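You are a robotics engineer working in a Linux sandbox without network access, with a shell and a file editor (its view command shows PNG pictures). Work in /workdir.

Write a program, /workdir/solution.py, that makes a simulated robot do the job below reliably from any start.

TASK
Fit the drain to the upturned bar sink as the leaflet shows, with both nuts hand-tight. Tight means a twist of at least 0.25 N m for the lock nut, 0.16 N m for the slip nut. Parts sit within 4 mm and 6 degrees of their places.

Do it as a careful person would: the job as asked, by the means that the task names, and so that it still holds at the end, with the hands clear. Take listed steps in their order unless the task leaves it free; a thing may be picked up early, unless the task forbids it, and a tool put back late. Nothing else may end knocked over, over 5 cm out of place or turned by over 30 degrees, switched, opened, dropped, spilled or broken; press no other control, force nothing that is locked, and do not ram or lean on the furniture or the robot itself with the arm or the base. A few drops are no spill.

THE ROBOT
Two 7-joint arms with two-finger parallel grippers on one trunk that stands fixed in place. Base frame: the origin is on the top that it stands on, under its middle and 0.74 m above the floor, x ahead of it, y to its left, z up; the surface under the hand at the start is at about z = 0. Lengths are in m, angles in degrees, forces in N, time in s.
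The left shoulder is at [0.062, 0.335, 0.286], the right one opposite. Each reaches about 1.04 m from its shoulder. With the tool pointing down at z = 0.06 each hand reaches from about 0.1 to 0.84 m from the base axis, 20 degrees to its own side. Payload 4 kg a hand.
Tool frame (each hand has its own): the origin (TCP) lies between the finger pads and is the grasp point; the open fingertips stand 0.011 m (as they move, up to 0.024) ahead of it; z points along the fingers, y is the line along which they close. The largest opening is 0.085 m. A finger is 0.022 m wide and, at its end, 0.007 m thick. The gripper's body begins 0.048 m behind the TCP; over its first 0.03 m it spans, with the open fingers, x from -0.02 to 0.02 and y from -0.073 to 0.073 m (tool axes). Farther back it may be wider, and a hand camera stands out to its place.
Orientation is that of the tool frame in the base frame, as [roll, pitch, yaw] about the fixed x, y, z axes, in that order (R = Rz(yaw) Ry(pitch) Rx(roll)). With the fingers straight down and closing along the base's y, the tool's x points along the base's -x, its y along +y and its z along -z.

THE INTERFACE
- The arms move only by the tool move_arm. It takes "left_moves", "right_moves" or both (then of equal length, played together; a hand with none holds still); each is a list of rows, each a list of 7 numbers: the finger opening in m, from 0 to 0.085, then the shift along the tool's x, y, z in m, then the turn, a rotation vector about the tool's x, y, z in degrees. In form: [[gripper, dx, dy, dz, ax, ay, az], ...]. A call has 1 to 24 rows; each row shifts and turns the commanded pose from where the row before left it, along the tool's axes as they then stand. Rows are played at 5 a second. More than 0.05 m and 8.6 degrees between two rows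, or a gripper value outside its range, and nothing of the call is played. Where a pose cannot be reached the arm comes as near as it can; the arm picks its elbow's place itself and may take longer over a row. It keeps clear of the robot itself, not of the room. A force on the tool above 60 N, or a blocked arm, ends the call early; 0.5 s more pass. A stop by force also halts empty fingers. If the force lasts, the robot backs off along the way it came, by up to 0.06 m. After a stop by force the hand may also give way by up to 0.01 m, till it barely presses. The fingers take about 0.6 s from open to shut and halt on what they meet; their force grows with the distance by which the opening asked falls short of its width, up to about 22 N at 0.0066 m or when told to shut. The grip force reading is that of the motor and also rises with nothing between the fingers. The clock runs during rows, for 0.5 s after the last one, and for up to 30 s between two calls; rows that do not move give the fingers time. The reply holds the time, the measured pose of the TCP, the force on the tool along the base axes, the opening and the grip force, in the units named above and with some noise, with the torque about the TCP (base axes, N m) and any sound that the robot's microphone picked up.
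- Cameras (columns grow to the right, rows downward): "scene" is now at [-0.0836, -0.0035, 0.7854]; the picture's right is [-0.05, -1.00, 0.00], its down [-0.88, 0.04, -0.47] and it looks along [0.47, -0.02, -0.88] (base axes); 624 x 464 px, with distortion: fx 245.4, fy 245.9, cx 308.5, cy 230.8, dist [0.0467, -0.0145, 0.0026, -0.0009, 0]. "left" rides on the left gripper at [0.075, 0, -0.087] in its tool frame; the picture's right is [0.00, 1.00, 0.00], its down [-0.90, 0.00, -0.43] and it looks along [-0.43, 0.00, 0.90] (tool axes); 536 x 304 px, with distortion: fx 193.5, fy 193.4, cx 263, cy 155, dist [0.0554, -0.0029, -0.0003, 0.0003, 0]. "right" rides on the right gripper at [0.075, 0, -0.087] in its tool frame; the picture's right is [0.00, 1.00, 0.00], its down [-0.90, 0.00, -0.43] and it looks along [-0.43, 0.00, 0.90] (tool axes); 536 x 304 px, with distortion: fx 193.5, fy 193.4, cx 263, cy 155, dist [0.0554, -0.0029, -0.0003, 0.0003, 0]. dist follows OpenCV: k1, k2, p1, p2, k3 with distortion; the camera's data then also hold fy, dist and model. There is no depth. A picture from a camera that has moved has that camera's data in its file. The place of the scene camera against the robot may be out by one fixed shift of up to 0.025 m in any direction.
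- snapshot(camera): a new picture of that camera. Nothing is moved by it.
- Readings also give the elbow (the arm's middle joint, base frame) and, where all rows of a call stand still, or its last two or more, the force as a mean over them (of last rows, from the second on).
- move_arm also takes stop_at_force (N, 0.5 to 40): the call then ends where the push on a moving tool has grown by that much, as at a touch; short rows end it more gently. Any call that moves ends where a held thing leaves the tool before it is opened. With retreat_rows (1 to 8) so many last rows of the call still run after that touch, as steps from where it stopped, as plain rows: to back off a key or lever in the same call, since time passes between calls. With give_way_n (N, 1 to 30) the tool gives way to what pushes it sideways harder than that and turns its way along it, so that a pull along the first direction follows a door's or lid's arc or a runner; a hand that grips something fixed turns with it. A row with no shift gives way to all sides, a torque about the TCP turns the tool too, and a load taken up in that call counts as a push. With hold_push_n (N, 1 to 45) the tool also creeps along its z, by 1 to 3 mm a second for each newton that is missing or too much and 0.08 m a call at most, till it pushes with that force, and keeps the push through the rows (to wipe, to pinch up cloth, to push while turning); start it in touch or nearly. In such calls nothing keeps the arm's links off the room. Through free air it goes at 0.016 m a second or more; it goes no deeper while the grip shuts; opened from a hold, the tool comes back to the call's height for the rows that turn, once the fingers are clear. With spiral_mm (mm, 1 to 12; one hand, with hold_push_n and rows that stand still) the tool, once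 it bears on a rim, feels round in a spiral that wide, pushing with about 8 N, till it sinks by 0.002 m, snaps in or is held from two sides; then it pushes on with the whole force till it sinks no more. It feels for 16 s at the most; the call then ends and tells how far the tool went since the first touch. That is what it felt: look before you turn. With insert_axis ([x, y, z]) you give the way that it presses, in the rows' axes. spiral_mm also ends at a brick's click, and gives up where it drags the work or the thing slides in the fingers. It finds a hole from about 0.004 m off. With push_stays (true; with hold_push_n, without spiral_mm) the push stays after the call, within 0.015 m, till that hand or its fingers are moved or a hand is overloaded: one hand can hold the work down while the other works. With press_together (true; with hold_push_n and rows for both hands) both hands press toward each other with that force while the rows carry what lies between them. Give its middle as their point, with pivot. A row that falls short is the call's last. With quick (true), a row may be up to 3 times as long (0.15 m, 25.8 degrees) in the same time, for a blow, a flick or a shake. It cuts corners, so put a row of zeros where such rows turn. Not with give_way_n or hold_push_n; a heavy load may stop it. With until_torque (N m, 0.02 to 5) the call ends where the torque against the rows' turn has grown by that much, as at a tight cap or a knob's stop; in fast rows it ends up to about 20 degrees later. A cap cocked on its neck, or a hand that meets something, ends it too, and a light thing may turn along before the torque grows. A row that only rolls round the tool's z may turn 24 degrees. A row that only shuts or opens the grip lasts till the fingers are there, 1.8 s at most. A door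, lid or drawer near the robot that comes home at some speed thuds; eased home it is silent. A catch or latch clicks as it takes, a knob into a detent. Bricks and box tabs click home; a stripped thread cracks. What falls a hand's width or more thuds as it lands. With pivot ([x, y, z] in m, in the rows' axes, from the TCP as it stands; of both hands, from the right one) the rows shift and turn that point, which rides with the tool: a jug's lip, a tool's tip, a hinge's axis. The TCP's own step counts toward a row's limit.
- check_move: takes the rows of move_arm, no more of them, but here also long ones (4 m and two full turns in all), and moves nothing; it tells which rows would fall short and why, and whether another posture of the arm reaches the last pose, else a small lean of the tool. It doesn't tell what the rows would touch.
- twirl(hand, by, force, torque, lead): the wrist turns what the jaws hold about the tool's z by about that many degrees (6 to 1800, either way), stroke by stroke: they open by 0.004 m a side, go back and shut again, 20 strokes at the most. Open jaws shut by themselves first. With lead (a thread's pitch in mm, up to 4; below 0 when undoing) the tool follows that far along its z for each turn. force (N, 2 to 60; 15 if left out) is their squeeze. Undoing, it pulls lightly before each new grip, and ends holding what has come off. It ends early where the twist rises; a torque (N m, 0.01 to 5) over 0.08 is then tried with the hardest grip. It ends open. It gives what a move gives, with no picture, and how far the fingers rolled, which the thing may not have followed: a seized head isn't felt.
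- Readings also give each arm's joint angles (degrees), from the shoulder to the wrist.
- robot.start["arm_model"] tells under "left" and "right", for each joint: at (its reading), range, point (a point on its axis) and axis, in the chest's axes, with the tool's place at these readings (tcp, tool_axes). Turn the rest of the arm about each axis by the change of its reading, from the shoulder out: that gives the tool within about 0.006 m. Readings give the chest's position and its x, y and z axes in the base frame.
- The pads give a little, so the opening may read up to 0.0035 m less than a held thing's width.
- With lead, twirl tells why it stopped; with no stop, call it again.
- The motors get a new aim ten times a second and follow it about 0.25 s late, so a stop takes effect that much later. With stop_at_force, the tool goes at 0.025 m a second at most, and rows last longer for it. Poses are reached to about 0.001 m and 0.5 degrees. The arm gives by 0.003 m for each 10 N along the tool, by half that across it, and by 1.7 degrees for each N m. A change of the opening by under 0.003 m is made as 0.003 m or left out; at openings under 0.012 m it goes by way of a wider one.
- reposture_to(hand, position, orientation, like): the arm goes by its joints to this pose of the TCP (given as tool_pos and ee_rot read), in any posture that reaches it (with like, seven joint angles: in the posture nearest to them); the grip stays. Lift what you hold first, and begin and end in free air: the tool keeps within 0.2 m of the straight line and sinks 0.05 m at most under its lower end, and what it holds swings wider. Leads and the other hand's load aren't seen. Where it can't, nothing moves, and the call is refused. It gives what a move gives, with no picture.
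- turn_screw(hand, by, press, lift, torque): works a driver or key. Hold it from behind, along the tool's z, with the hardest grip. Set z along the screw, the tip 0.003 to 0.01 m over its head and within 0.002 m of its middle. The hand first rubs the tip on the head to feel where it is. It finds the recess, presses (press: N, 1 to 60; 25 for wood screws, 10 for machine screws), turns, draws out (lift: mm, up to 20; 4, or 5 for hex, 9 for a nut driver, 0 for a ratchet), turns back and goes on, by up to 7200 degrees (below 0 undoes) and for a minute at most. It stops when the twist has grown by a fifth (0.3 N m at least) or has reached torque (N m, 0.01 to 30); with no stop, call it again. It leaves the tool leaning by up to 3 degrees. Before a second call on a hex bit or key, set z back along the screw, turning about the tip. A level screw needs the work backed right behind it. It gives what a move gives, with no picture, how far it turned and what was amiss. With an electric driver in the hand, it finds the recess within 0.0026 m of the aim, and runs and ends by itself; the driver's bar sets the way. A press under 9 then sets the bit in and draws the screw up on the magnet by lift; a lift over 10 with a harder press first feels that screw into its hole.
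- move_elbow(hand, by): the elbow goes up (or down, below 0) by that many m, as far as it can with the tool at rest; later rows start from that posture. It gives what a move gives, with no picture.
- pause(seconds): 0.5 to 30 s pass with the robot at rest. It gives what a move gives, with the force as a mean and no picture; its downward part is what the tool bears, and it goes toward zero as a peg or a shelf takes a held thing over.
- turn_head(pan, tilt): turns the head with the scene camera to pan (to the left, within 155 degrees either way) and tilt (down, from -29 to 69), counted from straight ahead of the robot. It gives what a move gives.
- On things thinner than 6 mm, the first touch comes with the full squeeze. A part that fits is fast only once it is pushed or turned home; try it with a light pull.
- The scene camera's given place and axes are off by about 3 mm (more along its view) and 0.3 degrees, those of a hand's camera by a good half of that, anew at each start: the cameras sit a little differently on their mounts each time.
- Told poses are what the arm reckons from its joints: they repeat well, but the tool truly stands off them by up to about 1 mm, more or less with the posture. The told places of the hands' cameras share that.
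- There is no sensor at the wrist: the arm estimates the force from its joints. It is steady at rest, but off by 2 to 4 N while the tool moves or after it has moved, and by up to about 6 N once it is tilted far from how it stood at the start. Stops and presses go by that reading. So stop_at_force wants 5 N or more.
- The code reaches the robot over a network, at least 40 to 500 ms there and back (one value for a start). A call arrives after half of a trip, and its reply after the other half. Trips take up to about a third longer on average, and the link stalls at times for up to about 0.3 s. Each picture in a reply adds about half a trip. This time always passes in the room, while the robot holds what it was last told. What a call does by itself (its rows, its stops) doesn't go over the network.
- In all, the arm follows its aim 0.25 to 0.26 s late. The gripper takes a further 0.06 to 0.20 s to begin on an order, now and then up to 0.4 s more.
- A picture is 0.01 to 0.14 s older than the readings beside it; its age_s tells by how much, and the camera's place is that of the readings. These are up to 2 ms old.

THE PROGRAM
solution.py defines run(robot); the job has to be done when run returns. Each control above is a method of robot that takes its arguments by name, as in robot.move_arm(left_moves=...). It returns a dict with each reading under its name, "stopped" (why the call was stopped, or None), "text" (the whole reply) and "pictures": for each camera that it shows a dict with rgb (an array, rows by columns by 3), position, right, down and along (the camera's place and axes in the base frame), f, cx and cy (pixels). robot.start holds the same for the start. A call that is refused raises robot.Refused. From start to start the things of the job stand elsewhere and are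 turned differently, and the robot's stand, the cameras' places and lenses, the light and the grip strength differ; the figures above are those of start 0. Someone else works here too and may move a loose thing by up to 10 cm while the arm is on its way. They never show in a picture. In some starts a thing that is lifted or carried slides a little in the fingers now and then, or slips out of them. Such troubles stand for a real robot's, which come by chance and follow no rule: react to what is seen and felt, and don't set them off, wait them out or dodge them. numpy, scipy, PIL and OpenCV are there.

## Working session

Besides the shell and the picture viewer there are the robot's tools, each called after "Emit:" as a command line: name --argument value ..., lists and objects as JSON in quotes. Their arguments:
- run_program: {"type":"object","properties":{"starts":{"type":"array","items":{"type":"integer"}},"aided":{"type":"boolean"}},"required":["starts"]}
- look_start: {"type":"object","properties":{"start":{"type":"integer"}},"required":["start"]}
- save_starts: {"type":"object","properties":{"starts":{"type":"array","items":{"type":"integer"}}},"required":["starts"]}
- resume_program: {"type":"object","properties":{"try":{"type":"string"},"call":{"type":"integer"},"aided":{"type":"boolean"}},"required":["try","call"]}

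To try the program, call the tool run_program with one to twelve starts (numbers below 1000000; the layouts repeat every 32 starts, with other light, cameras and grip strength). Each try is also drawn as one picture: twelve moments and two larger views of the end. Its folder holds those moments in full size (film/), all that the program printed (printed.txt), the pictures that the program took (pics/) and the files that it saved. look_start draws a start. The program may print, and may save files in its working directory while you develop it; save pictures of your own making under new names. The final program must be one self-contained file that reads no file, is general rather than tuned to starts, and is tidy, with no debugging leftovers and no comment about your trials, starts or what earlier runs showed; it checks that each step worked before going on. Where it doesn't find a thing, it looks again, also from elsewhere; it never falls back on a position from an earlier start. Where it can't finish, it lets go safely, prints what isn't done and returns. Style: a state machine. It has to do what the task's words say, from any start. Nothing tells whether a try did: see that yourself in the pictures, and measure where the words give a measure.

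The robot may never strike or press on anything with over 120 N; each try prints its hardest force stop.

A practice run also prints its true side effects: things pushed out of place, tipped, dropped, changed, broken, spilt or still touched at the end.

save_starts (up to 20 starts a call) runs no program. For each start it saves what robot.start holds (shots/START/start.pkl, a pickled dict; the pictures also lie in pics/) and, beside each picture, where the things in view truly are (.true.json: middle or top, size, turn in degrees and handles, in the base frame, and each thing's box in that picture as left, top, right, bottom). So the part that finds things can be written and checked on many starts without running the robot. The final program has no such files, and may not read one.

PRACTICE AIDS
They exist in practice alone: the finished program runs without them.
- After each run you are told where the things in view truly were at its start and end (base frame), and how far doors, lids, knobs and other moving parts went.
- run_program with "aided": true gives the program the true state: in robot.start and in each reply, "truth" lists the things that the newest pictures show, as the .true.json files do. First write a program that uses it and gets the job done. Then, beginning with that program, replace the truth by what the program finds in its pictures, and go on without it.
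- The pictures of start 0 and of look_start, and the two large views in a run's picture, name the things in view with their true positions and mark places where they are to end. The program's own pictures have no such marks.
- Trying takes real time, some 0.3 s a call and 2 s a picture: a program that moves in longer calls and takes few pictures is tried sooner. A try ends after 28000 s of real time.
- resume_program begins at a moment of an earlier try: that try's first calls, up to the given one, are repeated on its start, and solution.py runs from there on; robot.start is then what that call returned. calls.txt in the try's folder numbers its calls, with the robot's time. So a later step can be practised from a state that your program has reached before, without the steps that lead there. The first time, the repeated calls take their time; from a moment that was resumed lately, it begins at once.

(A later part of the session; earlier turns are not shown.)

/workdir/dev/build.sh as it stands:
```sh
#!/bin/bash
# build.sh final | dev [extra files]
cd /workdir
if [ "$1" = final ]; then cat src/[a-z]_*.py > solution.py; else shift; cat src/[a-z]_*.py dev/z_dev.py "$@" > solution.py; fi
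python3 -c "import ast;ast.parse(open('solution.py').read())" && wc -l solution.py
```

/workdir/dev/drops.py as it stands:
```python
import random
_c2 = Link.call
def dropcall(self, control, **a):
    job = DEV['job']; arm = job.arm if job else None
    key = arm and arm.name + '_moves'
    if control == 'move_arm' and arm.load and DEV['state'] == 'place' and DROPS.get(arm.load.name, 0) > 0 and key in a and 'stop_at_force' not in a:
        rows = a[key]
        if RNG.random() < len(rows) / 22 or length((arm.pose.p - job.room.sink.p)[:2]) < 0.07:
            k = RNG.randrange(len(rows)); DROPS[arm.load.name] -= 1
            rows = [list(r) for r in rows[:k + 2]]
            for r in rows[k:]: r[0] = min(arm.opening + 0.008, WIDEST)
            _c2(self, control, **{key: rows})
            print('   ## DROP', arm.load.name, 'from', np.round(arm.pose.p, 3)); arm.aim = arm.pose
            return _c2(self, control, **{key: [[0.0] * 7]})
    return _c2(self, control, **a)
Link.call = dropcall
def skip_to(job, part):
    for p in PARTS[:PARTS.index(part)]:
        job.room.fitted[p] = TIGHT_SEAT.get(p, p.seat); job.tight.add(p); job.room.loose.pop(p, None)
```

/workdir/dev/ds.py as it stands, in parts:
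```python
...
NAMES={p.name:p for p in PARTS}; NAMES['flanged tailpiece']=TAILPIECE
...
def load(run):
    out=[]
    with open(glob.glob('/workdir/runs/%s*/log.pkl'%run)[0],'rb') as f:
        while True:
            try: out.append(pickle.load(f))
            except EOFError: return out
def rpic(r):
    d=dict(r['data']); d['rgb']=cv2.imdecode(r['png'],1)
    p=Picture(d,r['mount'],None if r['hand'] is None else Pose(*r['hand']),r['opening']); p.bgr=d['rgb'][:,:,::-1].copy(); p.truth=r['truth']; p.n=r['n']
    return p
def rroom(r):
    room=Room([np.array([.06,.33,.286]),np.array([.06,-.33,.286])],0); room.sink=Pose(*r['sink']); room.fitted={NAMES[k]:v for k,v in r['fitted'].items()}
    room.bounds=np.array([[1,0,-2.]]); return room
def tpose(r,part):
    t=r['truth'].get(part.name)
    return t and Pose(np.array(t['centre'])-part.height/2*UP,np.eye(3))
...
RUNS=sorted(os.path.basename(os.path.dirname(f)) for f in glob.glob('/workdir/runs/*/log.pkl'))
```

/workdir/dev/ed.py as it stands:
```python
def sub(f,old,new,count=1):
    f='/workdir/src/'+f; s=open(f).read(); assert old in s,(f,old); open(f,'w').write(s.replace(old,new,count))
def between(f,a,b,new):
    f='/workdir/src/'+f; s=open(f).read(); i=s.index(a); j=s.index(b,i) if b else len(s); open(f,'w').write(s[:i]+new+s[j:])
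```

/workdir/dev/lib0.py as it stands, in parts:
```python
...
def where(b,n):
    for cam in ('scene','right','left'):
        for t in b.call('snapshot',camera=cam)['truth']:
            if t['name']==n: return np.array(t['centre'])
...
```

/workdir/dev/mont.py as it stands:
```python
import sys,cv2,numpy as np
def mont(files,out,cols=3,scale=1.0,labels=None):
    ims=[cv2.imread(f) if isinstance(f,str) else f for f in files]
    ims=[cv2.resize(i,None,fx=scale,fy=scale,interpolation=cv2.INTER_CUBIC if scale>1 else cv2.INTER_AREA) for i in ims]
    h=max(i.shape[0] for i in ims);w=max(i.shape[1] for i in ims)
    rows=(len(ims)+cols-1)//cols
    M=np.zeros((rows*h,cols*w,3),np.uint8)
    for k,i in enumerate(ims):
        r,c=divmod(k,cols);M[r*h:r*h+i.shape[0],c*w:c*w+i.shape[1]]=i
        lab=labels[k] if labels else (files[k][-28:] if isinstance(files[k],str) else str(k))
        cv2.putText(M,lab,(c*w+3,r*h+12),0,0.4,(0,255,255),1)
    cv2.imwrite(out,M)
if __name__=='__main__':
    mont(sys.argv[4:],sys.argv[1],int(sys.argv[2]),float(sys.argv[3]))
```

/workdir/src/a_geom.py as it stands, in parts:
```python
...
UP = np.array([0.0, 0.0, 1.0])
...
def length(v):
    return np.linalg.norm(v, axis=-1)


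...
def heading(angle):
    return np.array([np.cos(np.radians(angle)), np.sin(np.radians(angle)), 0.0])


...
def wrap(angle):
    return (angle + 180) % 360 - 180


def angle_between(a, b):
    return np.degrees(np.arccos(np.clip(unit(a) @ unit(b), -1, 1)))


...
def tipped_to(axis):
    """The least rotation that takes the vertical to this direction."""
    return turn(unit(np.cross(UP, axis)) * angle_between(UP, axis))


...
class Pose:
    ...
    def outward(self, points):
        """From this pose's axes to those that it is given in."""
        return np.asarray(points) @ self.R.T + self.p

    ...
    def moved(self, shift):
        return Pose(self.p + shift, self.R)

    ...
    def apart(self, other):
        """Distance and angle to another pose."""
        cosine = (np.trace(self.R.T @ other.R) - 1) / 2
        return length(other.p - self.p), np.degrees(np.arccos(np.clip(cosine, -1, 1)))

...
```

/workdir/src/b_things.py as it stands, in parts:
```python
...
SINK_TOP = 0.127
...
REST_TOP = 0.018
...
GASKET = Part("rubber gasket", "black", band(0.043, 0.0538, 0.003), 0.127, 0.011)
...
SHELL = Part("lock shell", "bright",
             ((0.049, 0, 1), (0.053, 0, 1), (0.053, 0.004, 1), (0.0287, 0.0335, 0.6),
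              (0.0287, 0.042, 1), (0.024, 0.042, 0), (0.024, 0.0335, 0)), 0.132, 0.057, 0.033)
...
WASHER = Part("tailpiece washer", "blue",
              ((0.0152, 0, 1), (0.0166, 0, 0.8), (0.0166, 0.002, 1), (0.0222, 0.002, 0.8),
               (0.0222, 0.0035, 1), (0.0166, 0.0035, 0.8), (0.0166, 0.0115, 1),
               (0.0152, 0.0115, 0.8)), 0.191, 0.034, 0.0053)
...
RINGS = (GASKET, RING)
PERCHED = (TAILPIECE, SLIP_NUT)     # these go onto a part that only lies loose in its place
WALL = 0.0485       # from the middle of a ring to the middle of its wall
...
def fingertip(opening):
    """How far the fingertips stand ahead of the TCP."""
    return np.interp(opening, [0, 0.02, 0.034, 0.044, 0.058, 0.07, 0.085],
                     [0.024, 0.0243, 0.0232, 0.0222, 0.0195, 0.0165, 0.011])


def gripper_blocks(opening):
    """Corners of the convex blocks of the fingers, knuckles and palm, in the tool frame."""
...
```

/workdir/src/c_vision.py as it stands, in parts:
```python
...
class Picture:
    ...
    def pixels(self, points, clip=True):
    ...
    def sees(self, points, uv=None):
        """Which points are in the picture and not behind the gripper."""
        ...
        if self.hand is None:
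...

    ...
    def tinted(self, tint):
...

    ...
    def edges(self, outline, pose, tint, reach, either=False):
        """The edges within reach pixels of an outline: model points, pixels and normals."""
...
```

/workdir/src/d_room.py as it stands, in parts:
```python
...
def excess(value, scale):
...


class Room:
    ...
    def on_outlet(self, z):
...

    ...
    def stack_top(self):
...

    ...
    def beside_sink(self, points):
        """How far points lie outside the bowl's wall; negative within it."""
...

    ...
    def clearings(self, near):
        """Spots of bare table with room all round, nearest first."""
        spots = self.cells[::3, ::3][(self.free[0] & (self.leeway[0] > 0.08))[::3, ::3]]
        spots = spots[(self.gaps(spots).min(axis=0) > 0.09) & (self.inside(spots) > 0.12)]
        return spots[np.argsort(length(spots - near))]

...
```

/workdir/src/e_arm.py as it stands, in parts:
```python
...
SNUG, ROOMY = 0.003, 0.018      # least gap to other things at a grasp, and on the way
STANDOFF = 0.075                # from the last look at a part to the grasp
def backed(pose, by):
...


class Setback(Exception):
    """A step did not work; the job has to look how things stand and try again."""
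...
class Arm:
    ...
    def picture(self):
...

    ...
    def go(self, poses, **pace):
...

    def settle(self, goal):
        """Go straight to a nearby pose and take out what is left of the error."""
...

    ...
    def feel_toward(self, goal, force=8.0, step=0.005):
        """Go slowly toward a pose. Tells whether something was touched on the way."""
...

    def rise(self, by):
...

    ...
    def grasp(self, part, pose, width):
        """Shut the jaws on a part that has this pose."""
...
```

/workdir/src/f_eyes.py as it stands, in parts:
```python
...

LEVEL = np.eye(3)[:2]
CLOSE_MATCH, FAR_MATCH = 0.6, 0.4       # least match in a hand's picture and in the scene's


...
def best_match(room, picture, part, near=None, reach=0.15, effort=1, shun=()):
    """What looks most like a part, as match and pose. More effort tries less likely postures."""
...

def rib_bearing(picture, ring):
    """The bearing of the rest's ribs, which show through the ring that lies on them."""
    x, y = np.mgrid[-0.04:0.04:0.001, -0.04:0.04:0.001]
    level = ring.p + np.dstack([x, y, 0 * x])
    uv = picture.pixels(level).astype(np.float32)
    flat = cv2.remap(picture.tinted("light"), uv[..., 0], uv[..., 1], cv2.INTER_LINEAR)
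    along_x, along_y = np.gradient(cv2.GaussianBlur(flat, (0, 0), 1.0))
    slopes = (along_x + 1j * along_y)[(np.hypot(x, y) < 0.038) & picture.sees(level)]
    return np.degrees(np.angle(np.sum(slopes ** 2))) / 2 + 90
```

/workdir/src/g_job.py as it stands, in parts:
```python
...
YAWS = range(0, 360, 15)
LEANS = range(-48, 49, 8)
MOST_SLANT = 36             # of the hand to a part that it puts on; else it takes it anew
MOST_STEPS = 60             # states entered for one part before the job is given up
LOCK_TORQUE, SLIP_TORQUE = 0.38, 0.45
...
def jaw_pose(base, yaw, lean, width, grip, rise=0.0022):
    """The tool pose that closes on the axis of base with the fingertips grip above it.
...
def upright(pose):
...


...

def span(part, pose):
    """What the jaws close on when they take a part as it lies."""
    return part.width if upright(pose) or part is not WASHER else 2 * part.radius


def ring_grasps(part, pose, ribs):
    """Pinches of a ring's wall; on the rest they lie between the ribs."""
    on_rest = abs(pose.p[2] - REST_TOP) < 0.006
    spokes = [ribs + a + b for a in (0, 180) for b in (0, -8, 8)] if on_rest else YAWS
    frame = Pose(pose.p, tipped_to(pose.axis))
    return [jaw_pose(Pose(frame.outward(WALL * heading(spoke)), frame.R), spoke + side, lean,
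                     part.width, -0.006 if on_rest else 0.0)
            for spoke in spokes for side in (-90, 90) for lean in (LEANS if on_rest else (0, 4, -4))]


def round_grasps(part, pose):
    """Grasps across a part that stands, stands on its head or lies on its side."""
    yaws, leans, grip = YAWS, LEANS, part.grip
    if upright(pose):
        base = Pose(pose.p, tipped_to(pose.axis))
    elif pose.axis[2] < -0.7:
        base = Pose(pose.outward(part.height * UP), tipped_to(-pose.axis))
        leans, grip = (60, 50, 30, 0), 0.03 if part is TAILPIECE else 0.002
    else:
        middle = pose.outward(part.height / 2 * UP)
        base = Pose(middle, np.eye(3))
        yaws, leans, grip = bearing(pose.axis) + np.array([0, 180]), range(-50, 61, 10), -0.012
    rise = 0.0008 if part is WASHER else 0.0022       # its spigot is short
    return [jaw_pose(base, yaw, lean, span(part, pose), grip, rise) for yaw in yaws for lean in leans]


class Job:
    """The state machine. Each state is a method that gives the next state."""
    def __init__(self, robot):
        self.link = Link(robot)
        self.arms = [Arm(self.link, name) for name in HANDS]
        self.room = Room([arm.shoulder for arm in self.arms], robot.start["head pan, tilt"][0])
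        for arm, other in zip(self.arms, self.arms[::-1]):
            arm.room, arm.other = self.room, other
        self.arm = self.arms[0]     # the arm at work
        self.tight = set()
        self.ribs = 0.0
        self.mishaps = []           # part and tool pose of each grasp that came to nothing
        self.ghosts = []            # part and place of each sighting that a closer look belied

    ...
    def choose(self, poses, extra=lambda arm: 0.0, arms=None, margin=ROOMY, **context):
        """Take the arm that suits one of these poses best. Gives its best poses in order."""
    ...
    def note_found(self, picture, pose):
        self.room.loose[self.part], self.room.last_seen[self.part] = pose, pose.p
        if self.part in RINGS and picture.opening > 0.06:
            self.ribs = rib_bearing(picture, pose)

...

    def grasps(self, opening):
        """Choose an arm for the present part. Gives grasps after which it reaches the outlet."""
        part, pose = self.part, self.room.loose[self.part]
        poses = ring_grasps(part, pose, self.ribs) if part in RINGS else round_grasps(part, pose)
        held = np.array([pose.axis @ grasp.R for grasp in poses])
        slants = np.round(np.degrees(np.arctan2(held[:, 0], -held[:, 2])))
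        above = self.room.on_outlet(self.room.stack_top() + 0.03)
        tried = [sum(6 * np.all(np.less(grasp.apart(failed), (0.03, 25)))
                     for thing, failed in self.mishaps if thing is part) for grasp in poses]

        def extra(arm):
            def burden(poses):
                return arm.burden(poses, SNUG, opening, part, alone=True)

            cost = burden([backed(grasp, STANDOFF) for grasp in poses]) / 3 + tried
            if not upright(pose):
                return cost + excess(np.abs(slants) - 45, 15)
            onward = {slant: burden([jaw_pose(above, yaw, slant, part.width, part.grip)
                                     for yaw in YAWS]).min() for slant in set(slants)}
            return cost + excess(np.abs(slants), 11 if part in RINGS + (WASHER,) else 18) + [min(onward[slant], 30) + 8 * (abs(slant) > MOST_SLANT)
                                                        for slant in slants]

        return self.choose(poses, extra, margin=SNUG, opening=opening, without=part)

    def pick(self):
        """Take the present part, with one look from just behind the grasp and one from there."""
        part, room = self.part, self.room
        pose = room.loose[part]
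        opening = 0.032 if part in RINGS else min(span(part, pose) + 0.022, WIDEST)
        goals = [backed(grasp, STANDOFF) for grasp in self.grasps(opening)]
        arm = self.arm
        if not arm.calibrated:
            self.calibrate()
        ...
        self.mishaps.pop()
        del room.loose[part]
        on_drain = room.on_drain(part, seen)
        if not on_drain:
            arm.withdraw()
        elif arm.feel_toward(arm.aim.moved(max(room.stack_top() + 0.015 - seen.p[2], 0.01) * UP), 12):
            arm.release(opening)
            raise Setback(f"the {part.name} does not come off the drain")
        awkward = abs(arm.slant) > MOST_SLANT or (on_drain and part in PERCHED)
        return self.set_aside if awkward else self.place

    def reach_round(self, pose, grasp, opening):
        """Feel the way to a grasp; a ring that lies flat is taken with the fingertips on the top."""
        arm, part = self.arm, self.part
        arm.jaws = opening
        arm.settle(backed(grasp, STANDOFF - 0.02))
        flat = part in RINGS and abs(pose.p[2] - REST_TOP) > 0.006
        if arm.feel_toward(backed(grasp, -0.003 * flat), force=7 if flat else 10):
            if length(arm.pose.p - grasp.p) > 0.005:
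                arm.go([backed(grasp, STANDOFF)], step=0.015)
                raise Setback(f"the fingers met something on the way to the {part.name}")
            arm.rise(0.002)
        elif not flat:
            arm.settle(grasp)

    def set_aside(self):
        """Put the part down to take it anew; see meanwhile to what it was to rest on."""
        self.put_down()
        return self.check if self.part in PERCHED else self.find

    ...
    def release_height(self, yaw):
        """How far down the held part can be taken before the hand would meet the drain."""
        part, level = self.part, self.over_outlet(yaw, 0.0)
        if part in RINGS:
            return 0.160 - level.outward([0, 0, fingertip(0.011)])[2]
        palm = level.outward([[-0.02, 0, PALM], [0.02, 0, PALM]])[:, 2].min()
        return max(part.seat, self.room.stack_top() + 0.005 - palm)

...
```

View /workdir/dev/m.png

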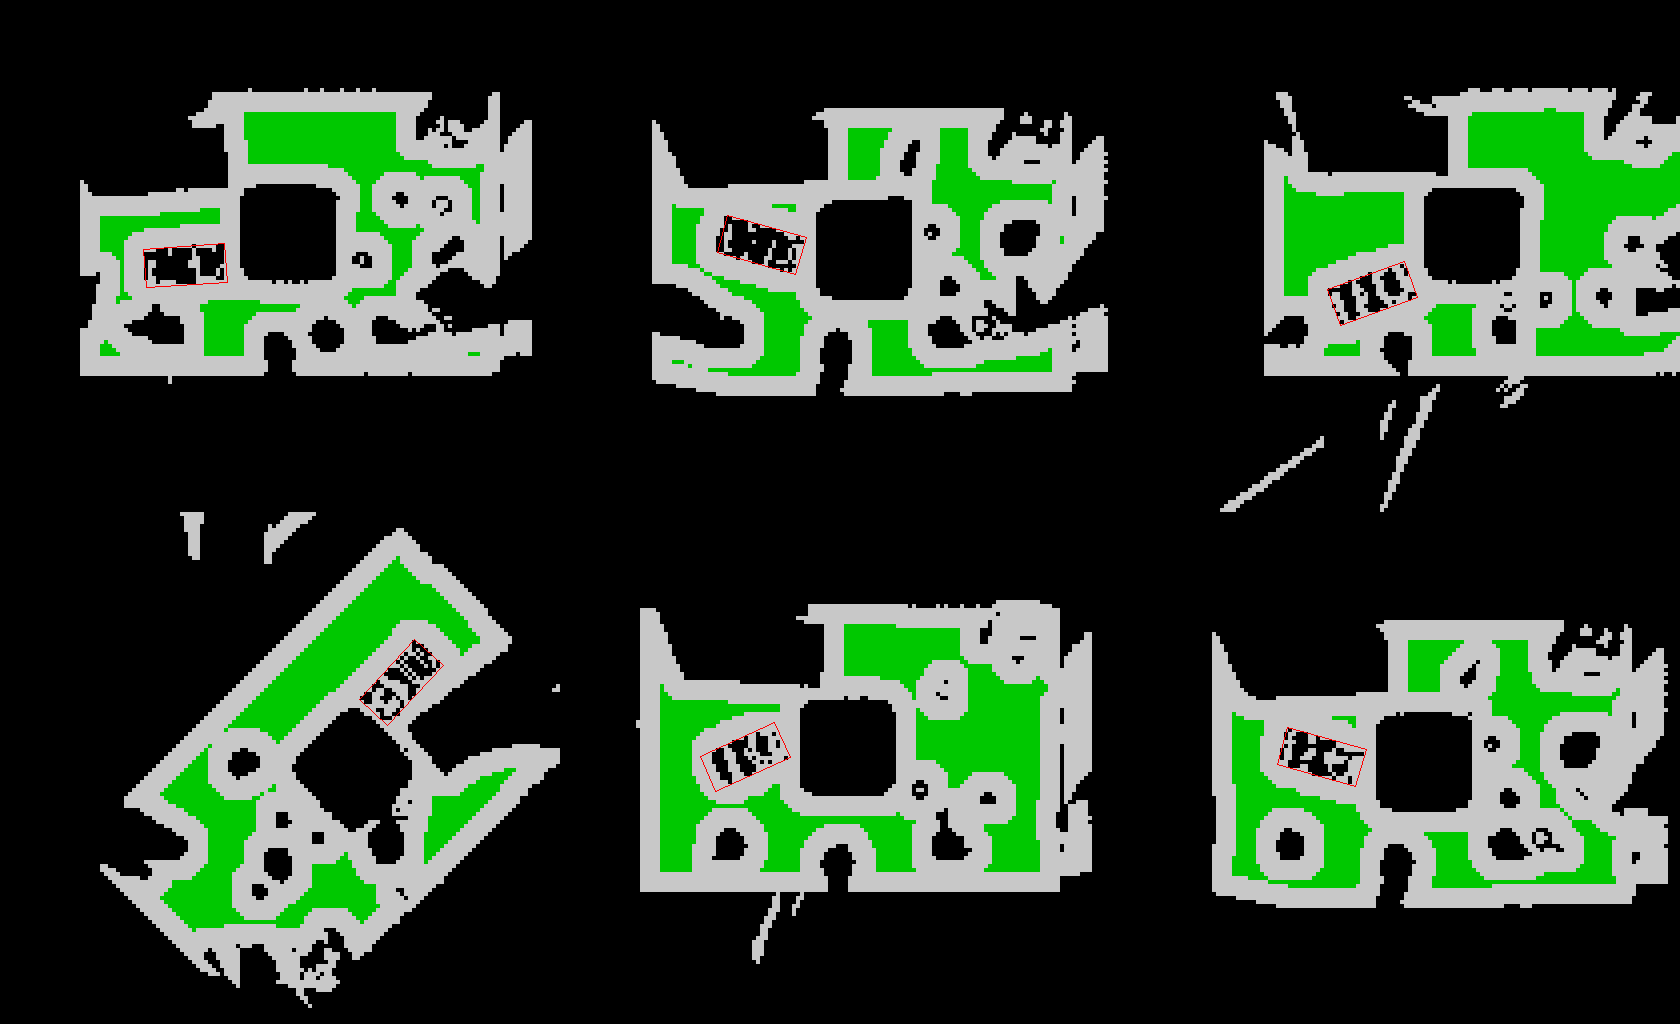

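```bash
cd /workdir; cat > dev/t.py <<'E'
from ed import *
sub('d_room.py','''        spots = self.cells[::3, ::3][(self.free[0] & (self.leeway[0] > 0.08))[::3, ::3]]
''','''        roomy = ndimage.distance_transform_edt(self.free[0]) * self.CELL > 0.075
        spots = self.cells[::3, ::3][roomy[::3, ::3]]
''')
between('f_eyes.py','def rib_bearing',None,'''def footing(picture, ring):
    """For each of SPOKES, a cost for what the fingers would meet if they pinched the ring there.

    Edges beside the wall tell of uneven ground; on the rest, the place is between the ribs."""
    x, y = np.mgrid[-0.08:0.08:0.001, -0.08:0.08:0.001]
    level = ring.p + np.dstack([x, y, 0 * x]) @ tipped_to(ring.axis).T
    uv = picture.pixels(level).astype(np.float32)
    flat = cv2.remap(np.log(picture.tinted("light")), uv[..., 0], uv[..., 1], cv2.INTER_LINEAR)
    along_x, along_y = np.gradient(cv2.GaussianBlur(flat, (0, 0), 1.0))
    slopes = np.where(picture.sees(level), along_x + 1j * along_y, 0)
    costs = []
    for spoke in SPOKES:
        place = (x + 1j * y) * np.exp(-1j * np.radians(spoke))
        lanes = (np.abs(np.abs(place.real - WALL) - 0.018) < 0.007) & (np.abs(place.imag) < 0.016)
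        costs.append(np.mean(np.abs(slopes[lanes]) ** 2) / 0.03 ** 2)
    if abs(ring.p[2] - REST_TOP) < 0.004 and angle_between(ring.axis, UP) < 5:
        ribs = np.degrees(np.angle(np.sum(slopes[np.hypot(x, y) < 0.038] ** 2))) / 2 + 90
        return np.array(costs) / 10 + np.minimum(excess(np.abs(wrap(2 * (SPOKES - ribs))) / 2, 9), 16)
    return np.array(costs)


''')
sub('f_eyes.py','LEVEL = np.eye(3)[:2]\n','LEVEL = np.eye(3)[:2]\nSPOKES = np.arange(0, 360, 10)          # bearings from the middle of a ring\n')
between('g_job.py','def ring_grasps','def round_grasps','''def ring_grasps(room, part, pose, footings):
    """Pinches of a ring's wall, and a cost for each.

    Where it lies on the ground, only the corners of steeply leaning fingers catch its edges."""
    frame, poses, costs = Pose(pose.p, tipped_to(pose.axis)), [], []
    for spoke, cost in zip(SPOKES, footings):
        wall, within = frame.outward(np.outer([WALL, WALL - 0.025], heading(spoke)))
        ground = SINK_TOP if room.beside_sink(within) < 0 else 0.0
        leans = LEANS if wall[2] - ground > 0.012 else [FLAT_LEAN] + [0] * (part is GASKET)
        for side, lean in itertools.product((-90, 90), leans):
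            poses.append(jaw_pose(Pose(wall, frame.R), spoke + side, lean, part.width, 0.0, 0.0008))
            costs.append(cost + 3 * (leans is not LEANS) - 10 * (lean == FLAT_LEAN))
    return poses, np.array(costs)


''')
sub('g_job.py','''    return [jaw_pose(base, yaw, lean, span(part, pose), grip, rise) for yaw in yaws for lean in leans]
''','''    poses = [jaw_pose(base, yaw, lean, span(part, pose), grip, rise) for yaw in yaws for lean in leans]
    return poses, np.zeros(len(poses))
''')
sub('g_job.py','''"""Grasps across a part that stands, stands on its head or lies on its side."""''','''"""Grasps across a part that stands, stands on its head or lies on its side, and their costs."""''')
sub('g_job.py','MOST_STEPS = 60','FLAT_LEAN = 55              # of the hand at a ring that lies flat\nMOST_STEPS = 60')
sub('g_job.py','        self.ribs = 0.0\n','        self.footings = None        # how well the present ring can be pinched at each of SPOKES\n')
sub('g_job.py','self.ribs = rib_bearing(picture, pose)','self.footings = footing(picture, pose)')
between('g_job.py','    def grasps(self','    def pick','''    def grasps(self, opening):
        """Choose an arm for the present part. Gives grasps after which it reaches the outlet."""
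        part, pose = self.part, self.room.loose[self.part]
        poses, costs = (ring_grasps(self.room, part, pose, self.footings) if part in RINGS
                        else round_grasps(part, pose))
        held = np.array([pose.axis @ grasp.R for grasp in poses])
        slants = np.round(np.degrees(np.arctan2(held[:, 0], -held[:, 2])))
        costs += [sum(6 * np.all(np.less(grasp.apart(failed), (0.03, 25)))
                      for thing, failed in self.mishaps if thing is part) for grasp in poses]
        if upright(pose):
            costs += excess(np.abs(slants), 11 if part in RINGS + (WASHER,) else 18)
            costs += 8 * awkward(part, slants)
        else:
            costs += excess(np.abs(slants) - 45, 15)
        above = self.room.on_outlet(self.room.stack_top() + 0.03)

        def extra(arm):
            def burden(poses):
                return arm.burden(poses, SNUG, opening, part, alone=True)

            onward = {slant: burden([jaw_pose(above, yaw, slant, part.width, part.grip)
                                     for yaw in YAWS]).min() for slant in set(slants)}
            return (costs + burden([backed(grasp, STANDOFF) for grasp in poses]) / 3
                    + [min(onward[slant], 30) * upright(pose) for slant in slants])

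        return self.choose(poses, extra, margin=SNUG, opening=opening, without=part)

''')
sub('g_job.py','def span(part','''def awkward(part, slant):
    """Whether a part that is held at this slant has to be taken anew before it is put on."""
    return (np.abs(slant) > MOST_SLANT) & (part not in RINGS)


def span(part''')
sub('g_job.py','''        awkward = abs(arm.slant) > MOST_SLANT or (on_drain and part in PERCHED)
        return self.set_aside if awkward else self.place
''','''        return self.set_aside if awkward(part, arm.slant) or (on_drain and part in PERCHED) else self.place
''')
between('g_job.py','    def reach_round','    def set_aside','''    def reach_round(self, pose, grasp, opening):
        """Feel the way to a grasp. At a ring the fingertips go on down, past it or to the ground."""
        arm, part = self.arm, self.part
        arm.jaws = opening
        arm.settle(backed(grasp, STANDOFF - 0.02))
        touched = arm.feel_toward(grasp, force=10)
        if touched and length(arm.pose.p - grasp.p) > 0.007:
            arm.go([backed(grasp, STANDOFF)], step=0.015)
            raise Setback(f"the fingers met something on the way to the {part.name}")
        if part in RINGS:
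            if touched or arm.feel_toward(grasp.moved(-0.007 * pose.axis), force=7, step=0.002):
                arm.go([arm.aim.moved(-0.0015 * UP)])
        elif touched:
            arm.rise(0.002)
        else:
            arm.settle(grasp)

''')
sub('g_job.py','''            return 0.160 - level.outward([0, 0, fingertip(0.011)])[2]
''','''            return 0.159 - level.outward(gripper_blocks(part.width)[0])[:, 2].min()
''')
sub('g_job.py','MOST_SLANT = 36             # of the hand to a part that it puts on; else it takes it anew','MOST_SLANT = 36             # of the hand to a part that it puts on')
E
python3 dev/t.py
cat > dev/t.py <<'E'
from ds import *
for run in RUNS:
    if int(run[:3])>27: continue
    for r in load(run):
        if r['state'] in('find','pick') and r['hand'] and r['part'] in ('rubber gasket','friction ring') and r['opening']>0.06 and r['part'] in r['truth'] and r['sink']:
            part=NAMES[r['part']]; p=rpic(r); room=rroom(r); t=tpose(r,part)
            m,pose=best_match(room,p,part,t.p,0.04,3)
            if m<0.6: continue
            v=footing(p,pose); o=np.argsort(v)[:5]
            tr=r['truth'].get('seal rest')
            print(run,r['n'],r['state'],mm if 0 else '',round(pose.p[2],3),int(angle_between(pose.axis,UP)),[int(wrap(2*(SPOKES[k]-tr['yaw']-90))/2) for k in o] if tr else None,np.round(v[o],1),np.round([np.median(v),v.max()],1))
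E
export OMP_NUM_THREADS=1 OPENBLAS_NUM_THREADS=1; time python3 dev/t.py
```

```text
020_start1 17 find  0.018 0 [-4, 6, -4, 6, -14] [0.5 0.6 0.7 0.8 2.9] [16.2 17.6]
020_start1 20 find  0.018 0 [6, -4, 6, -4, 16] [0.4 0.6 0.9 1.1 2.7] [16.6 17.1]
020_start1 23 pick  0.018 0 [6, -4, 6, -4, 16] [0.4 0.5 0.8 0.9 2.9] [16.3 17.1]
020_start1 49 find  0.018 0 [-4, 6, -4, 6, -14] [0.4 0.5 0.6 0.7 3. ] [16.7 20.4]
020_start1 59 pick  0.018 0 [-4, -4, 6, 6, -14] [0.2 0.3 0.7 0.7 2.2] [16.4 17.1]
020_start1 65 pick  0.018 0 [-4, 6, 6, -4, -14] [0.4 0.4 0.4 0.4 2.9] [16.4 16.8]
022_start2 33 find  0.018 0 [-4, 6, -4, 6, -14] [0.4 0.6 0.9 1.2 2.7] [16.6 17. ]
022_start2 50 pick  0.018 0 [-4, 6, 6, -4, -14] [0.4 0.5 0.6 0.6 2.9] [16.1 17. ]
022_start2 59 pick  0.018 0 [-4, -4, 6, 6, -14] [0.3 0.3 0.6 0.6 2.7] [16.5 16.8]
022_start2 87 find  0.018 0 [-4, -4, 6, 6, -14] [0.3 0.4 0.4 0.5 2.9] [16.5 17.4]
022_start2 91 pick  0.018 0 [6, 6, -4, -4, 16] [0.4 0.5 0.6 0.7 2.9] [16.5 17.3]
022_start7 34 find  0.018 0 [3, 3, -7, -7, 13] [0.3 0.4 0.6 0.8 2.5] [16.4 17.1]
022_start7 39 pick  0.018 0 [3, 3, -7, -7, 13] [0.3 0.5 0.6 0.7 2.7] [16.6 17.8]
022_start7 68 find  0.018 0 [3, 3, -7, -7, 13] [0.3 0.3 0.6 0.6 2.5] [16.5 17.4]
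022_start7 72 pick  0.018 0 [3, 3, -7, -7, 13] [0.2 0.3 0.8 0.8 2.2] [16.6 17.8]
023_start1 28 find  0.018 0 [-4, 6, -4, 6, -14] [0.4 0.4 0.7 0.8 3. ] [16.2 17.6]
023_start1 34 find  0.018 0 [-4, 6, 6, -4, -14] [0.4 0.5 1.4 1.4 2.9] [16.6 17.1]
023_start1 38 pick  0.018 0 [6, -4, 6, -4, 16] [0.4 0.5 0.7 0.7 2.9] [16.4 17. ]
023_start1 65 find  0.018 0 [6, -4, -4, 6, 16] [0.3 0.4 0.4 0.5 2.9] [16.7 20.3]
023_start1 79 pick  0.018 0 [-4, -4, 6, 6, -14] [0.3 0.4 0.7 0.8 2.3] [16.3 17.4]
023_start1 88 pick  0.018 0 [-4, -4, 6, 6, -14] [0.3 0.3 0.5 0.6 2.6] [16.4 16.9]
023_start8 30 find  0.018 0 [0, 0, -10, 10, -10] [0.1 0.4 1.2 1.4 1.5] [16.3 16.7]
023_start8 45 pick  0.018 0 [0, 0, 10, 10, -10] [0.2 0.3 1.  1.  1.8] [16.1 16.9]
023_start8 55 pick  0.018 0 [0, 0, 10, 10, -10] [0.1 0.1 1.2 1.4 1.4] [16.3 17. ]
023_start8 78 find  0.018 0 [0, 0, 10, 10, -10] [0.1 0.2 1.2 1.2 1.5] [16.3 16.7]
023_start8 92 pick  0.018 0 [0, 0, 10, 10, -10] [0.2 0.2 1.3 1.3 1.5] [16.3 17.5]
026_start2 33 find  0.018 0 [6, -4, 6, -4, 16] [0.4 0.5 0.9 1.  2.9] [16.6 17.2]
026_start2 49 pick  0.018 0 [6, 6, -4, -4, 16] [0.3 0.4 0.6 0.8 2.5] [16.2 16.7]
026_start2 58 pick  0.018 0 [-4, -4, 6, 6, -14] [0.4 0.4 0.5 0.6 2.9] [16.6 17.1]
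026_start2 81 find  0.018 0 [-54, -54, -64, -64, -44] [0.4 0.5 1.5 1.6 1.7] [16.2 17. ]
026_start2 85 pick  0.018 0 [-64, -64, -74, -74, -54] [0.8 0.8 1.3 1.5 2.6] [16.2 17.9]
026_start2 100 find  0.016 12 [26, 16, -64, 36, -54] [1.  1.  1.1 1.1 1.2] [ 3.6 11.9]
026_start2 104 pick  0.015 13 [16, 6, 26, -4, -14] [0.6 0.7 0.7 0.7 0.9] [ 5.1 20.6]
026_start2 120 pick  0.012 14 [26, 16, 6, -4, -14] [0.6 0.6 0.6 0.6 0.9] [ 6.5 21.7]
026_start2 130 find  0.014 12 [26, 16, 6, -4, -14] [0.4 0.4 0.5 0.5 0.7] [ 6.5 16. ]
026_start2 142 pick  0.012 14 [-34, 6, -24, -4, -54] [0.9 1.  1.  1.  1. ] [ 2.6 10.2]
026_start2 163 find  0.0 0 [16, 36, 26, 46, 6] [0.7 0.7 0.8 0.8 0.8] [3.3 7.4]
026_start2 167 pick  0.01 10 [56, 46, 36, 26, 16] [0.6 0.7 0.7 0.7 0.8] [ 3.3 12.3]
026_start2 171 pick  0.011 9 [56, 46, 36, 26, 16] [0.7 0.8 0.8 1.  1.1] [ 3.4 15.1]
026_start2 196 find  0.018 0 [-4, 6, -4, 6, -14] [0.3 0.4 0.6 0.8 2.7] [16.5 17.2]
026_start2 203 pick  0.018 0 [-4, 6, -4, 6, -14] [0.4 0.4 0.7 0.9 2.8] [16.5 17.2]
026_start4 29 find  0.018 0 [6, 6, -4, -4, 16] [0.4 0.4 0.5 0.6 2.8] [16.1 16.8]
026_start4 35 find  0.018 0 [-4, -4, 6, 6, -14] [0.3 0.4 0.7 0.8 2.3] [16.5 17.2]
026_start4 39 pick  0.018 0 [-4, -4, 6, 6, -14] [0.2 0.4 1.  1.1 2. ] [16.6 17.3]
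026_start4 54 find  0.018 0 [-4, 6, -4, 6, -14] [0.1 0.8 0.9 1.4 2.3] [16.4 16.8]
026_start4 65 pick  0.018 0 [-4, 6, -4, 6, -14] [0.3 0.3 0.4 0.4 2.7] [16.1 16.3]
026_start4 69 pick  0.018 0 [-4, -4, 6, 6, -14] [0.2 0.4 0.9 1.  2. ] [16.1 16.4]
026_start4 78 pick  0.018 0 [-4, -4, 6, 6, -14] [0.2 0.2 1.1 1.2 1.8] [16.2 16.6]
026_start4 93 find  0.015 11 [46, 36, 16, 56, 26] [0.5 0.5 0.6 0.6 0.6] [2.9 6.4]
026_start4 97 pick  0.009 11 [46, 56, 36, 66, 26] [0.6 0.6 0.7 0.7 0.7] [2.9 8.5]
026_start4 118 find  0.127 0 [26, 36, 16, 6, 46] [1.3 1.3 1.7 1.7 2.1] [ 4.7 10. ]
026_start4 122 pick  0.127 0 [6, 16, 26, 36, 76] [2.2 2.4 2.4 2.6 2.6] [ 5.2 14.5]
026_start4 144 find  0.018 0 [-4, -4, 6, 6, -14] [0.2 0.3 0.7 0.9 2.3] [16.5 17. ]
026_start4 148 pick  0.018 0 [-4, -4, 6, 6, -14] [0.2 0.3 0.8 1.  2.1] [16.5 16.9]
026_start4 164 find  0.0 0 [-44, -54, -34, -64, 6] [0.3 0.3 0.6 0.7 0.8] [3.2 7.6]
026_start4 168 pick  0.009 11 [-44, -54, -34, -64, -84] [0.7 0.9 1.1 1.6 1.7] [ 5.7 13.1]
026_start4 172 pick  0.009 11 [-34, -44, -24, -14, -54] [0.9 1.5 1.5 1.8 2.3] [ 4.  16.9]
026_start4 188 find  0.008 8 [-44, -4, -34, 6, -54] [0.5 0.6 0.7 0.7 0.8] [3.5 7.8]
026_start4 192 pick  0.009 10 [-44, -34, -54, -4, 36] [1.  1.3 1.4 1.4 1.8] [ 4.3 13.2]
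026_start4 203 find  0.011 12 [6, -4, -64, -74, -14] [0.3 0.4 0.4 0.5 0.5] [3.5 9.1]
026_start4 208 pick  0.008 10 [-4, -84, -64, -74, 6] [0.3 0.4 0.4 0.4 0.5] [ 4.5 11. ]
026_start4 219 find  0.0 0 [-84, -74, -64, -54, 26] [0.3 0.3 0.4 0.6 0.7] [3.3 6.4]
026_start4 223 pick  0.008 11 [-64, -54, -74, -84, 36] [0.5 0.5 0.7 0.7 0.8] [ 4.1 15.1]
026_start4 228 pick  0.009 11 [-54, -64, -74, 86, -84] [0.5 0.5 0.6 0.7 0.7] [2.9 7.7]
026_start4 240 find  -0.0 0 [-63, -73, -53, -83, -43] [0.3 0.4 0.4 0.4 0.5] [2.8 7.8]
026_start4 244 pick  0.008 11 [-53, -63, -43, 37, -73] [0.5 0.6 0.7 0.8 0.9] [ 4.6 12.9]
026_start4 248 pick  0.008 10 [-53, -63, 7, -3, -73] [0.4 0.5 0.5 0.5 0.5] [4.6 9.3]
026_start4 260 find  -0.0 0 [-43, -53, -63, 37, -73] [0.5 0.5 0.6 0.7 0.8] [3.  8.5]
026_start4 264 pick  0.008 11 [-3, 7, -53, -43, -13] [0.5 0.6 0.6 0.7 0.9] [ 5.3 16.6]
026_start4 269 pick  0.007 9 [-3, 7, -43, -13, -53] [0.6 0.8 0.9 0.9 1. ] [ 4. 12.]
026_start4 281 find  0.005 8 [-3, 7, -13, -43, -53] [0.4 0.4 0.5 0.6 0.6] [3.1 7.5]
026_start4 286 pick  0.008 10 [-53, -3, 7, -43, 17] [0.4 0.5 0.5 0.5 0.5] [ 3.8 11.1]
026_start4 294 find  0.0 0 [7, -3, -13, -53, -63] [0.2 0.3 0.4 0.4 0.5] [3.4 7.8]
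026_start4 298 pick  0.008 10 [-53, -43, -3, 7, 37] [0.6 0.6 0.6 0.7 0.9] [ 4.9 15.8]
026_start4 302 pick  0.008 10 [7, -53, 17, -3, -63] [0.4 0.4 0.4 0.4 0.6] [ 4.6 13.3]
026_start4 314 find  0.009 9 [-3, -13, -53, 7, -63] [0.3 0.4 0.4 0.5 0.5] [4.2 8.4]
026_start4 331 pick  0.01 11 [-3, -13, 7, 17, -23] [0.3 0.3 0.4 0.4 1.2] [2.9 7.8]
026_start4 358 find  -0.0 0 [-73, -83, 87, 77, 67] [0.2 0.2 0.2 0.2 0.2] [0.4 6.4]
026_start4 372 pick  0.0 0 [-43, -53, -63, -73, -83] [0.3 0.3 0.3 0.3 0.3] [0.6 5.9]
026_start4 387 find  0.011 12 [-83, 87, -63, -53, -73] [0.3 0.3 0.3 0.3 0.4] [0.6 6.4]
026_start4 392 pick  0.006 1 [-63, -73, -83, 87, -53] [0.3 0.3 0.4 0.4 0.4] [0.8 6.9]
026_start4 396 pick  0.007 1 [87, -83, 77, -53, 57] [0.3 0.3 0.3 0.3 0.3] [1.  7.3]
026_start4 408 find  -0.0 0 [-63, -53, -83, -73, 87] [0.2 0.2 0.2 0.2 0.3] [0.4 6.3]
026_start4 412 pick  -0.0 0 [67, 77, 87, 57, -83] [0.3 0.3 0.3 0.3 0.3] [0.7 9.7]
027_start2 28 find  0.018 0 [-4, 6, -4, 6, -14] [0.5 0.5 1.3 1.5 3.1] [16.4 18. ]
027_start2 32 find  0.018 0 [6, -4, 6, -4, 16] [0.3 0.6 1.  1.4 2.5] [16.6 17.4]
027_start2 48 pick  0.018 0 [-4, 6, -4, 6, -14] [0.3 0.5 0.7 0.8 2.7] [16.3 16.9]
027_start2 56 pick  0.018 0 [-4, 6, -4, 6, -14] [0.3 0.6 0.7 0.9 2.5] [16.6 17.3]
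027_start2 73 pick  0.012 13 [-44, 56, -34, 46, -24] [1.1 1.5 1.6 1.7 1.7] [ 4.6 13.1]
027_start4 29 find  0.018 0 [-4, 6, -4, 6, -14] [0.3 0.4 0.5 0.7 2.7] [16.3 17.3]
027_start4 34 find  0.018 0 [-4, -4, 6, 6, -14] [0.2 0.7 0.8 1.3 2.1] [16.5 17. ]
027_start4 49 pick  0.018 0 [-4, -4, 6, 6, -14] [0.4 0.4 0.5 0.5 2.8] [16.2 16.7]
027_start4 57 pick  0.018 0 [-4, -4, 6, 6, -14] [0.4 0.4 0.6 0.7 2.6] [16.5 17. ]
027_start4 80 pick  -0.0 0 [66, 76, 56, 46, 86] [0.1 0.1 0.1 0.1 0.2] [0.4 4.6]
real	0m57.595s
user	0m57.448s
sys	0m0.074s
```

```bash
cd /workdir; cat > dev/t.py <<'E'
from ed import *
sub('g_job.py','costs.append(cost + 3 * (leans is not LEANS) - 10 * (lean == FLAT_LEAN))','costs.append(cost + 3 * (leans is not LEANS))')
E
python3 dev/t.py; cat > dev/x3.py <<'E'
RNG = random.Random()
DROPS = {'rubber gasket': 1, 'friction ring': 5}
def dev_main(job):
    RNG.seed(int(1e4 * job.link.readings['left_tool_pos'][0]))
    _n = Job.next_step
    Job.next_step = lambda s: s.finish if s.part is SHELL else _n(s)
    job.run()
E
dev/build.sh dev dev/drops.py dev/x3.py
```

```text
1940 solution.py
```

Emit:
run_program --starts '[4,11]' --aided true

```text
start 4: the program ran to its end; ended at 1656 s after 730 calls; force stops 0; side effects: none; picture: runs/032_start4/film.png
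truly, at the start (base frame, m): rubber gasket middle [0.346, 0.305, 0.02], turned -106.0 degrees; friction ring middle [0.309, 0.174, 0.019], turned -106.0 degrees; lock shell middle [0.346, -0.557, 0.021], turned 28.0 degrees; tailpiece washer middle [0.368, -0.292, 0.006], turned -168.0 degrees; flanged tailpiece middle [0.569, -0.213, 0.038], turned 141.0 degrees; slip nut middle [0.197, -0.344, 0.008], turned -124.0 degrees; bar sink middle [0.31, -0.08, 0.097], turned -90.0 degrees; drain leaflet middle [0.611, 0.239, 0.133], turned -87.0 degrees
truly, at the end (base frame, m): rubber gasket middle [0.31, -0.094, 0.129], turned -83.0 degrees; friction ring middle [0.16, 0.073, 0.003], turned 29.0 degrees; lock shell middle [0.346, -0.557, 0.021], turned 28.0 degrees; tailpiece washer middle [0.368, -0.292, 0.006], turned -168.0 degrees; flanged tailpiece middle [0.569, -0.213, 0.038], turned 141.0 degrees; lock nut middle [0.078, -0.445, 0.005], turned -55.0 degrees; slip nut middle [0.197, -0.344, 0.008], turned -124.0 degrees
ove_arm ['stopped in row 3 (left hand): the force on the tool changed by as much as was asked; the commanded pose now li']
    686 left feel_toward True left [-0.4, 0.5, -6.9] F [-1.1, 2.9, -1.7]
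    688 again 0.97 at [135.9, 127.7, -0.0] tilt 0 err [1.9, 0.7, -0.0] (true tilt 180)
    689 left grasp opening 0.0101 force 32.1 held [-10.7, 48.5, 25.0] slant 55
== place [friction ring] call 691 t=1584
   ## DROP friction ring from [0.165 0.086 0.261]
Setback: the friction ring slipped out of the jaws.
== recover [friction ring] call 694 t=1589
== find [friction ring] call 695 t=1591
    699 left travel [0.092 0.101 0.175] yaw -150 lean 0 q [72, 2, -10, 134, 0, 45, 68]
    700 best_match friction ring e3 0.98 at [140.1, 124.6, -0.0] tilt 0 err [0.1, 0.6, -0.0] (true tilt 180)
== fetch [friction ring] call 700 t=1597
== pick [friction ring] call 700 t=1597
    704 left travel [0.23  0.12  0.066] yaw -150 lean 55 q [7, 51, -7, 116, -33, 62, 166]
    705 again 0.98 at [140.9, 124.3, -0.0] tilt 0 err [0.9, 0.3, -0.0] (true tilt 180)
    707 left feel_toward False left [-0.0, 0.5, -0.5] F [-0.1, 1.3, -1.9]
     >> 708 move_arm ['stopped in row 3 (left hand): the force on the tool changed by as much as was asked; the commanded pose now li']
    708 left feel_toward True left [-0.9, 0.4, -6.9] F [0.5, 0.9, -1.5]
    710 again 0.97 at [140.9, 124.6, -0.0] tilt 0 err [0.9, 0.6, -0.0] (true tilt 180)
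    711 left grasp opening 0.0101 force 32.1 held [-10.9, 48.5, 25.3] slant 55
== place [friction ring] call 713 t=1624
   ## DROP friction ring from [ 0.259 -0.017  0.251]
Setback: the friction ring slipped out of the jaws.
== recover [friction ring] call 716 t=1630
== check [friction ring] call 718 t=1633
    721 left travel [ 0.289 -0.131  0.235] yaw -120 lean -12 q [65, 37, -7, 69, 13, 82, 46]
    722 locate_sink True [309.7, -93.2] yaw 91.9 err [0.7, 0.8]
    722 fit_seated friction ring None true [0.16, 0.073, 0.003] [0.0, 0.005] tilt 2 yaw 29.0
    722 best_match friction ring e3 0.28 at [209.2, -46.9, 161.7] tilt 40 err [48.8, -119.4, 159.5] (true tilt 2)
The friction ring is not in its place.
== finish [friction ring] call 722 t=1638
    730 left travel [-0.025  0.183  0.38 ] yaw -120 lean 0 q [106, -20, -8, 108, -3, 92, 7]
Not done: the friction ring is not fitted.
Not done: the lock shell is not fitted.
Not done: the lock nut is not fitted.
Not done: the tailpiece washer is not fitted.
Not done: the tailpiece is not fitted.
Not done: the slip nut is not fitted.

start 11: the program ran to its end; ended at 622 s after 347 calls; force stops 1, the hardest at 85 N; side effects: none; picture: runs/032_start11/film.png
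truly, at the start (base frame, m): rubber gasket middle [0.26, 0.39, 0.02], turned -66.0 degrees; friction ring middle [0.316, 0.266, 0.019], turned -66.0 degrees; lock shell middle [0.218, -0.338, 0.021], turned -124.0 degrees; tailpiece washer middle [0.385, -0.449, 0.006], turned -138.0 degrees; flanged tailpiece middle [0.481, -0.332, 0.038], turned 0.0 degrees; lock nut middle [0.559, -0.237, 0.005], turned 72.0 degrees; slip nut middle [0.375, -0.249, 0.008], turned 56.0 degrees; bar sink middle [0.36, -0.03, 0.097], turned -90.0 degrees
truly, at the end (base frame, m): rubber gasket middle [0.36, -0.03, 0.129], turned -50.0 degrees; friction ring middle [0.496, -0.041, 0.052], turned -91.0 degrees; lock shell middle [0.218, -0.338, 0.021], turned -124.0 degrees; tailpiece washer middle [0.385, -0.449, 0.006], turned -138.0 degrees; flanged tailpiece middle [0.481, -0.332, 0.038], turned 0.0 degrees; lock nut middle [0.559, -0.237, 0.005], turned 72.0 degrees; slip nut middle [0.375, -0.249, 0.008], turned 56.0 degrees; seal rest middle [0.288, 0.328, 0.009], turned -66.0 degrees
 85 N']
    315 left travel [0.148 0.488 0.175] yaw 15 lean 0 q [-51, -6, 9, 140, 1, 46, 45]
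    316 best_match friction ring e3 0.00 None
     >> 318 move_arm ['stops so far: 1, the hardest at 85 N']
     >> 319 move_arm ['stops so far: 1, the hardest at 85 N']
    319 left travel [0.277 0.455 0.38 ] yaw 30 lean 0 q [-46, -9, -13, 101, -2, 88, 3]
     >> 321 move_arm ['stops so far: 1, the hardest at 85 N']
     >> 322 reposture_to ['stops so far: 1, the hardest at 85 N']
     >> 323 move_arm ['stops so far: 1, the hardest at 85 N']
    323 right travel [ 0.143 -0.6    0.175] yaw -30 lean 0 q [-71, 8, 3, 126, -1, 46, 44]
    324 best_match friction ring e3 0.00 None
     >> 326 move_arm ['stops so far: 1, the hardest at 85 N']
     >> 327 move_arm ['stops so far: 1, the hardest at 85 N']
     >> 328 move_arm ['stops so far: 1, the hardest at 85 N']
     >> 329 move_arm ['stops so far: 1, the hardest at 85 N']
    329 right travel [ 0.475 -0.707  0.175] yaw 60 lean 0 q [-48, 41, -10, 73, 7, 67, 97]
    330 best_match friction ring e3 0.00 None
     >> 332 move_arm ['stops so far: 1, the hardest at 85 N']
     >> 333 move_arm ['stops so far: 1, the hardest at 85 N']
     >> 334 move_arm ['stops so far: 1, the hardest at 85 N']
     >> 335 move_arm ['stops so far: 1, the hardest at 85 N']
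    335 right travel [ 0.3   -0.707  0.175] yaw 60 lean 0 q [-62, 27, -6, 98, 3, 55, 114]
    336 best_match friction ring e3 0.00 None
     >> 338 move_arm ['stops so far: 1, the hardest at 85 N']
     >> 339 move_arm ['stops so far: 1, the hardest at 85 N']
     >> 340 reposture_to ['stops so far: 1, the hardest at 85 N']
     >> 341 move_arm ['stops so far: 1, the hardest at 85 N']
    341 right travel [ 0.625 -0.722  0.179] yaw -90 lean 25 q [-16, 51, 21, 58, 6, 61, -64]
    342 best_match friction ring e3 0.00 None
The friction ring is nowhere to be seen.
== finish [friction ring] call 342 t=610
     >> 343 move_arm ['stops so far: 1, the hardest at 85 N']
     >> 345 move_arm ['stops so far: 1, the hardest at 85 N']
     >> 346 move_arm ['stops so far: 1, the hardest at 85 N']
     >> 347 move_arm ['stops so far: 1, the hardest at 85 N']
    347 right travel [ 0.237 -0.507  0.38 ] yaw -45 lean 0 q [-29, -10, 13, 102, 2, 87, -3]
Not done: the friction ring is not fitted.
Not done: the lock shell is not fitted.
Not done: the lock nut is not fitted.
Not done: the tailpiece washer is not fitted.
Not done: the tailpiece is not fitted.
Not done: the slip nut is not fitted.
```

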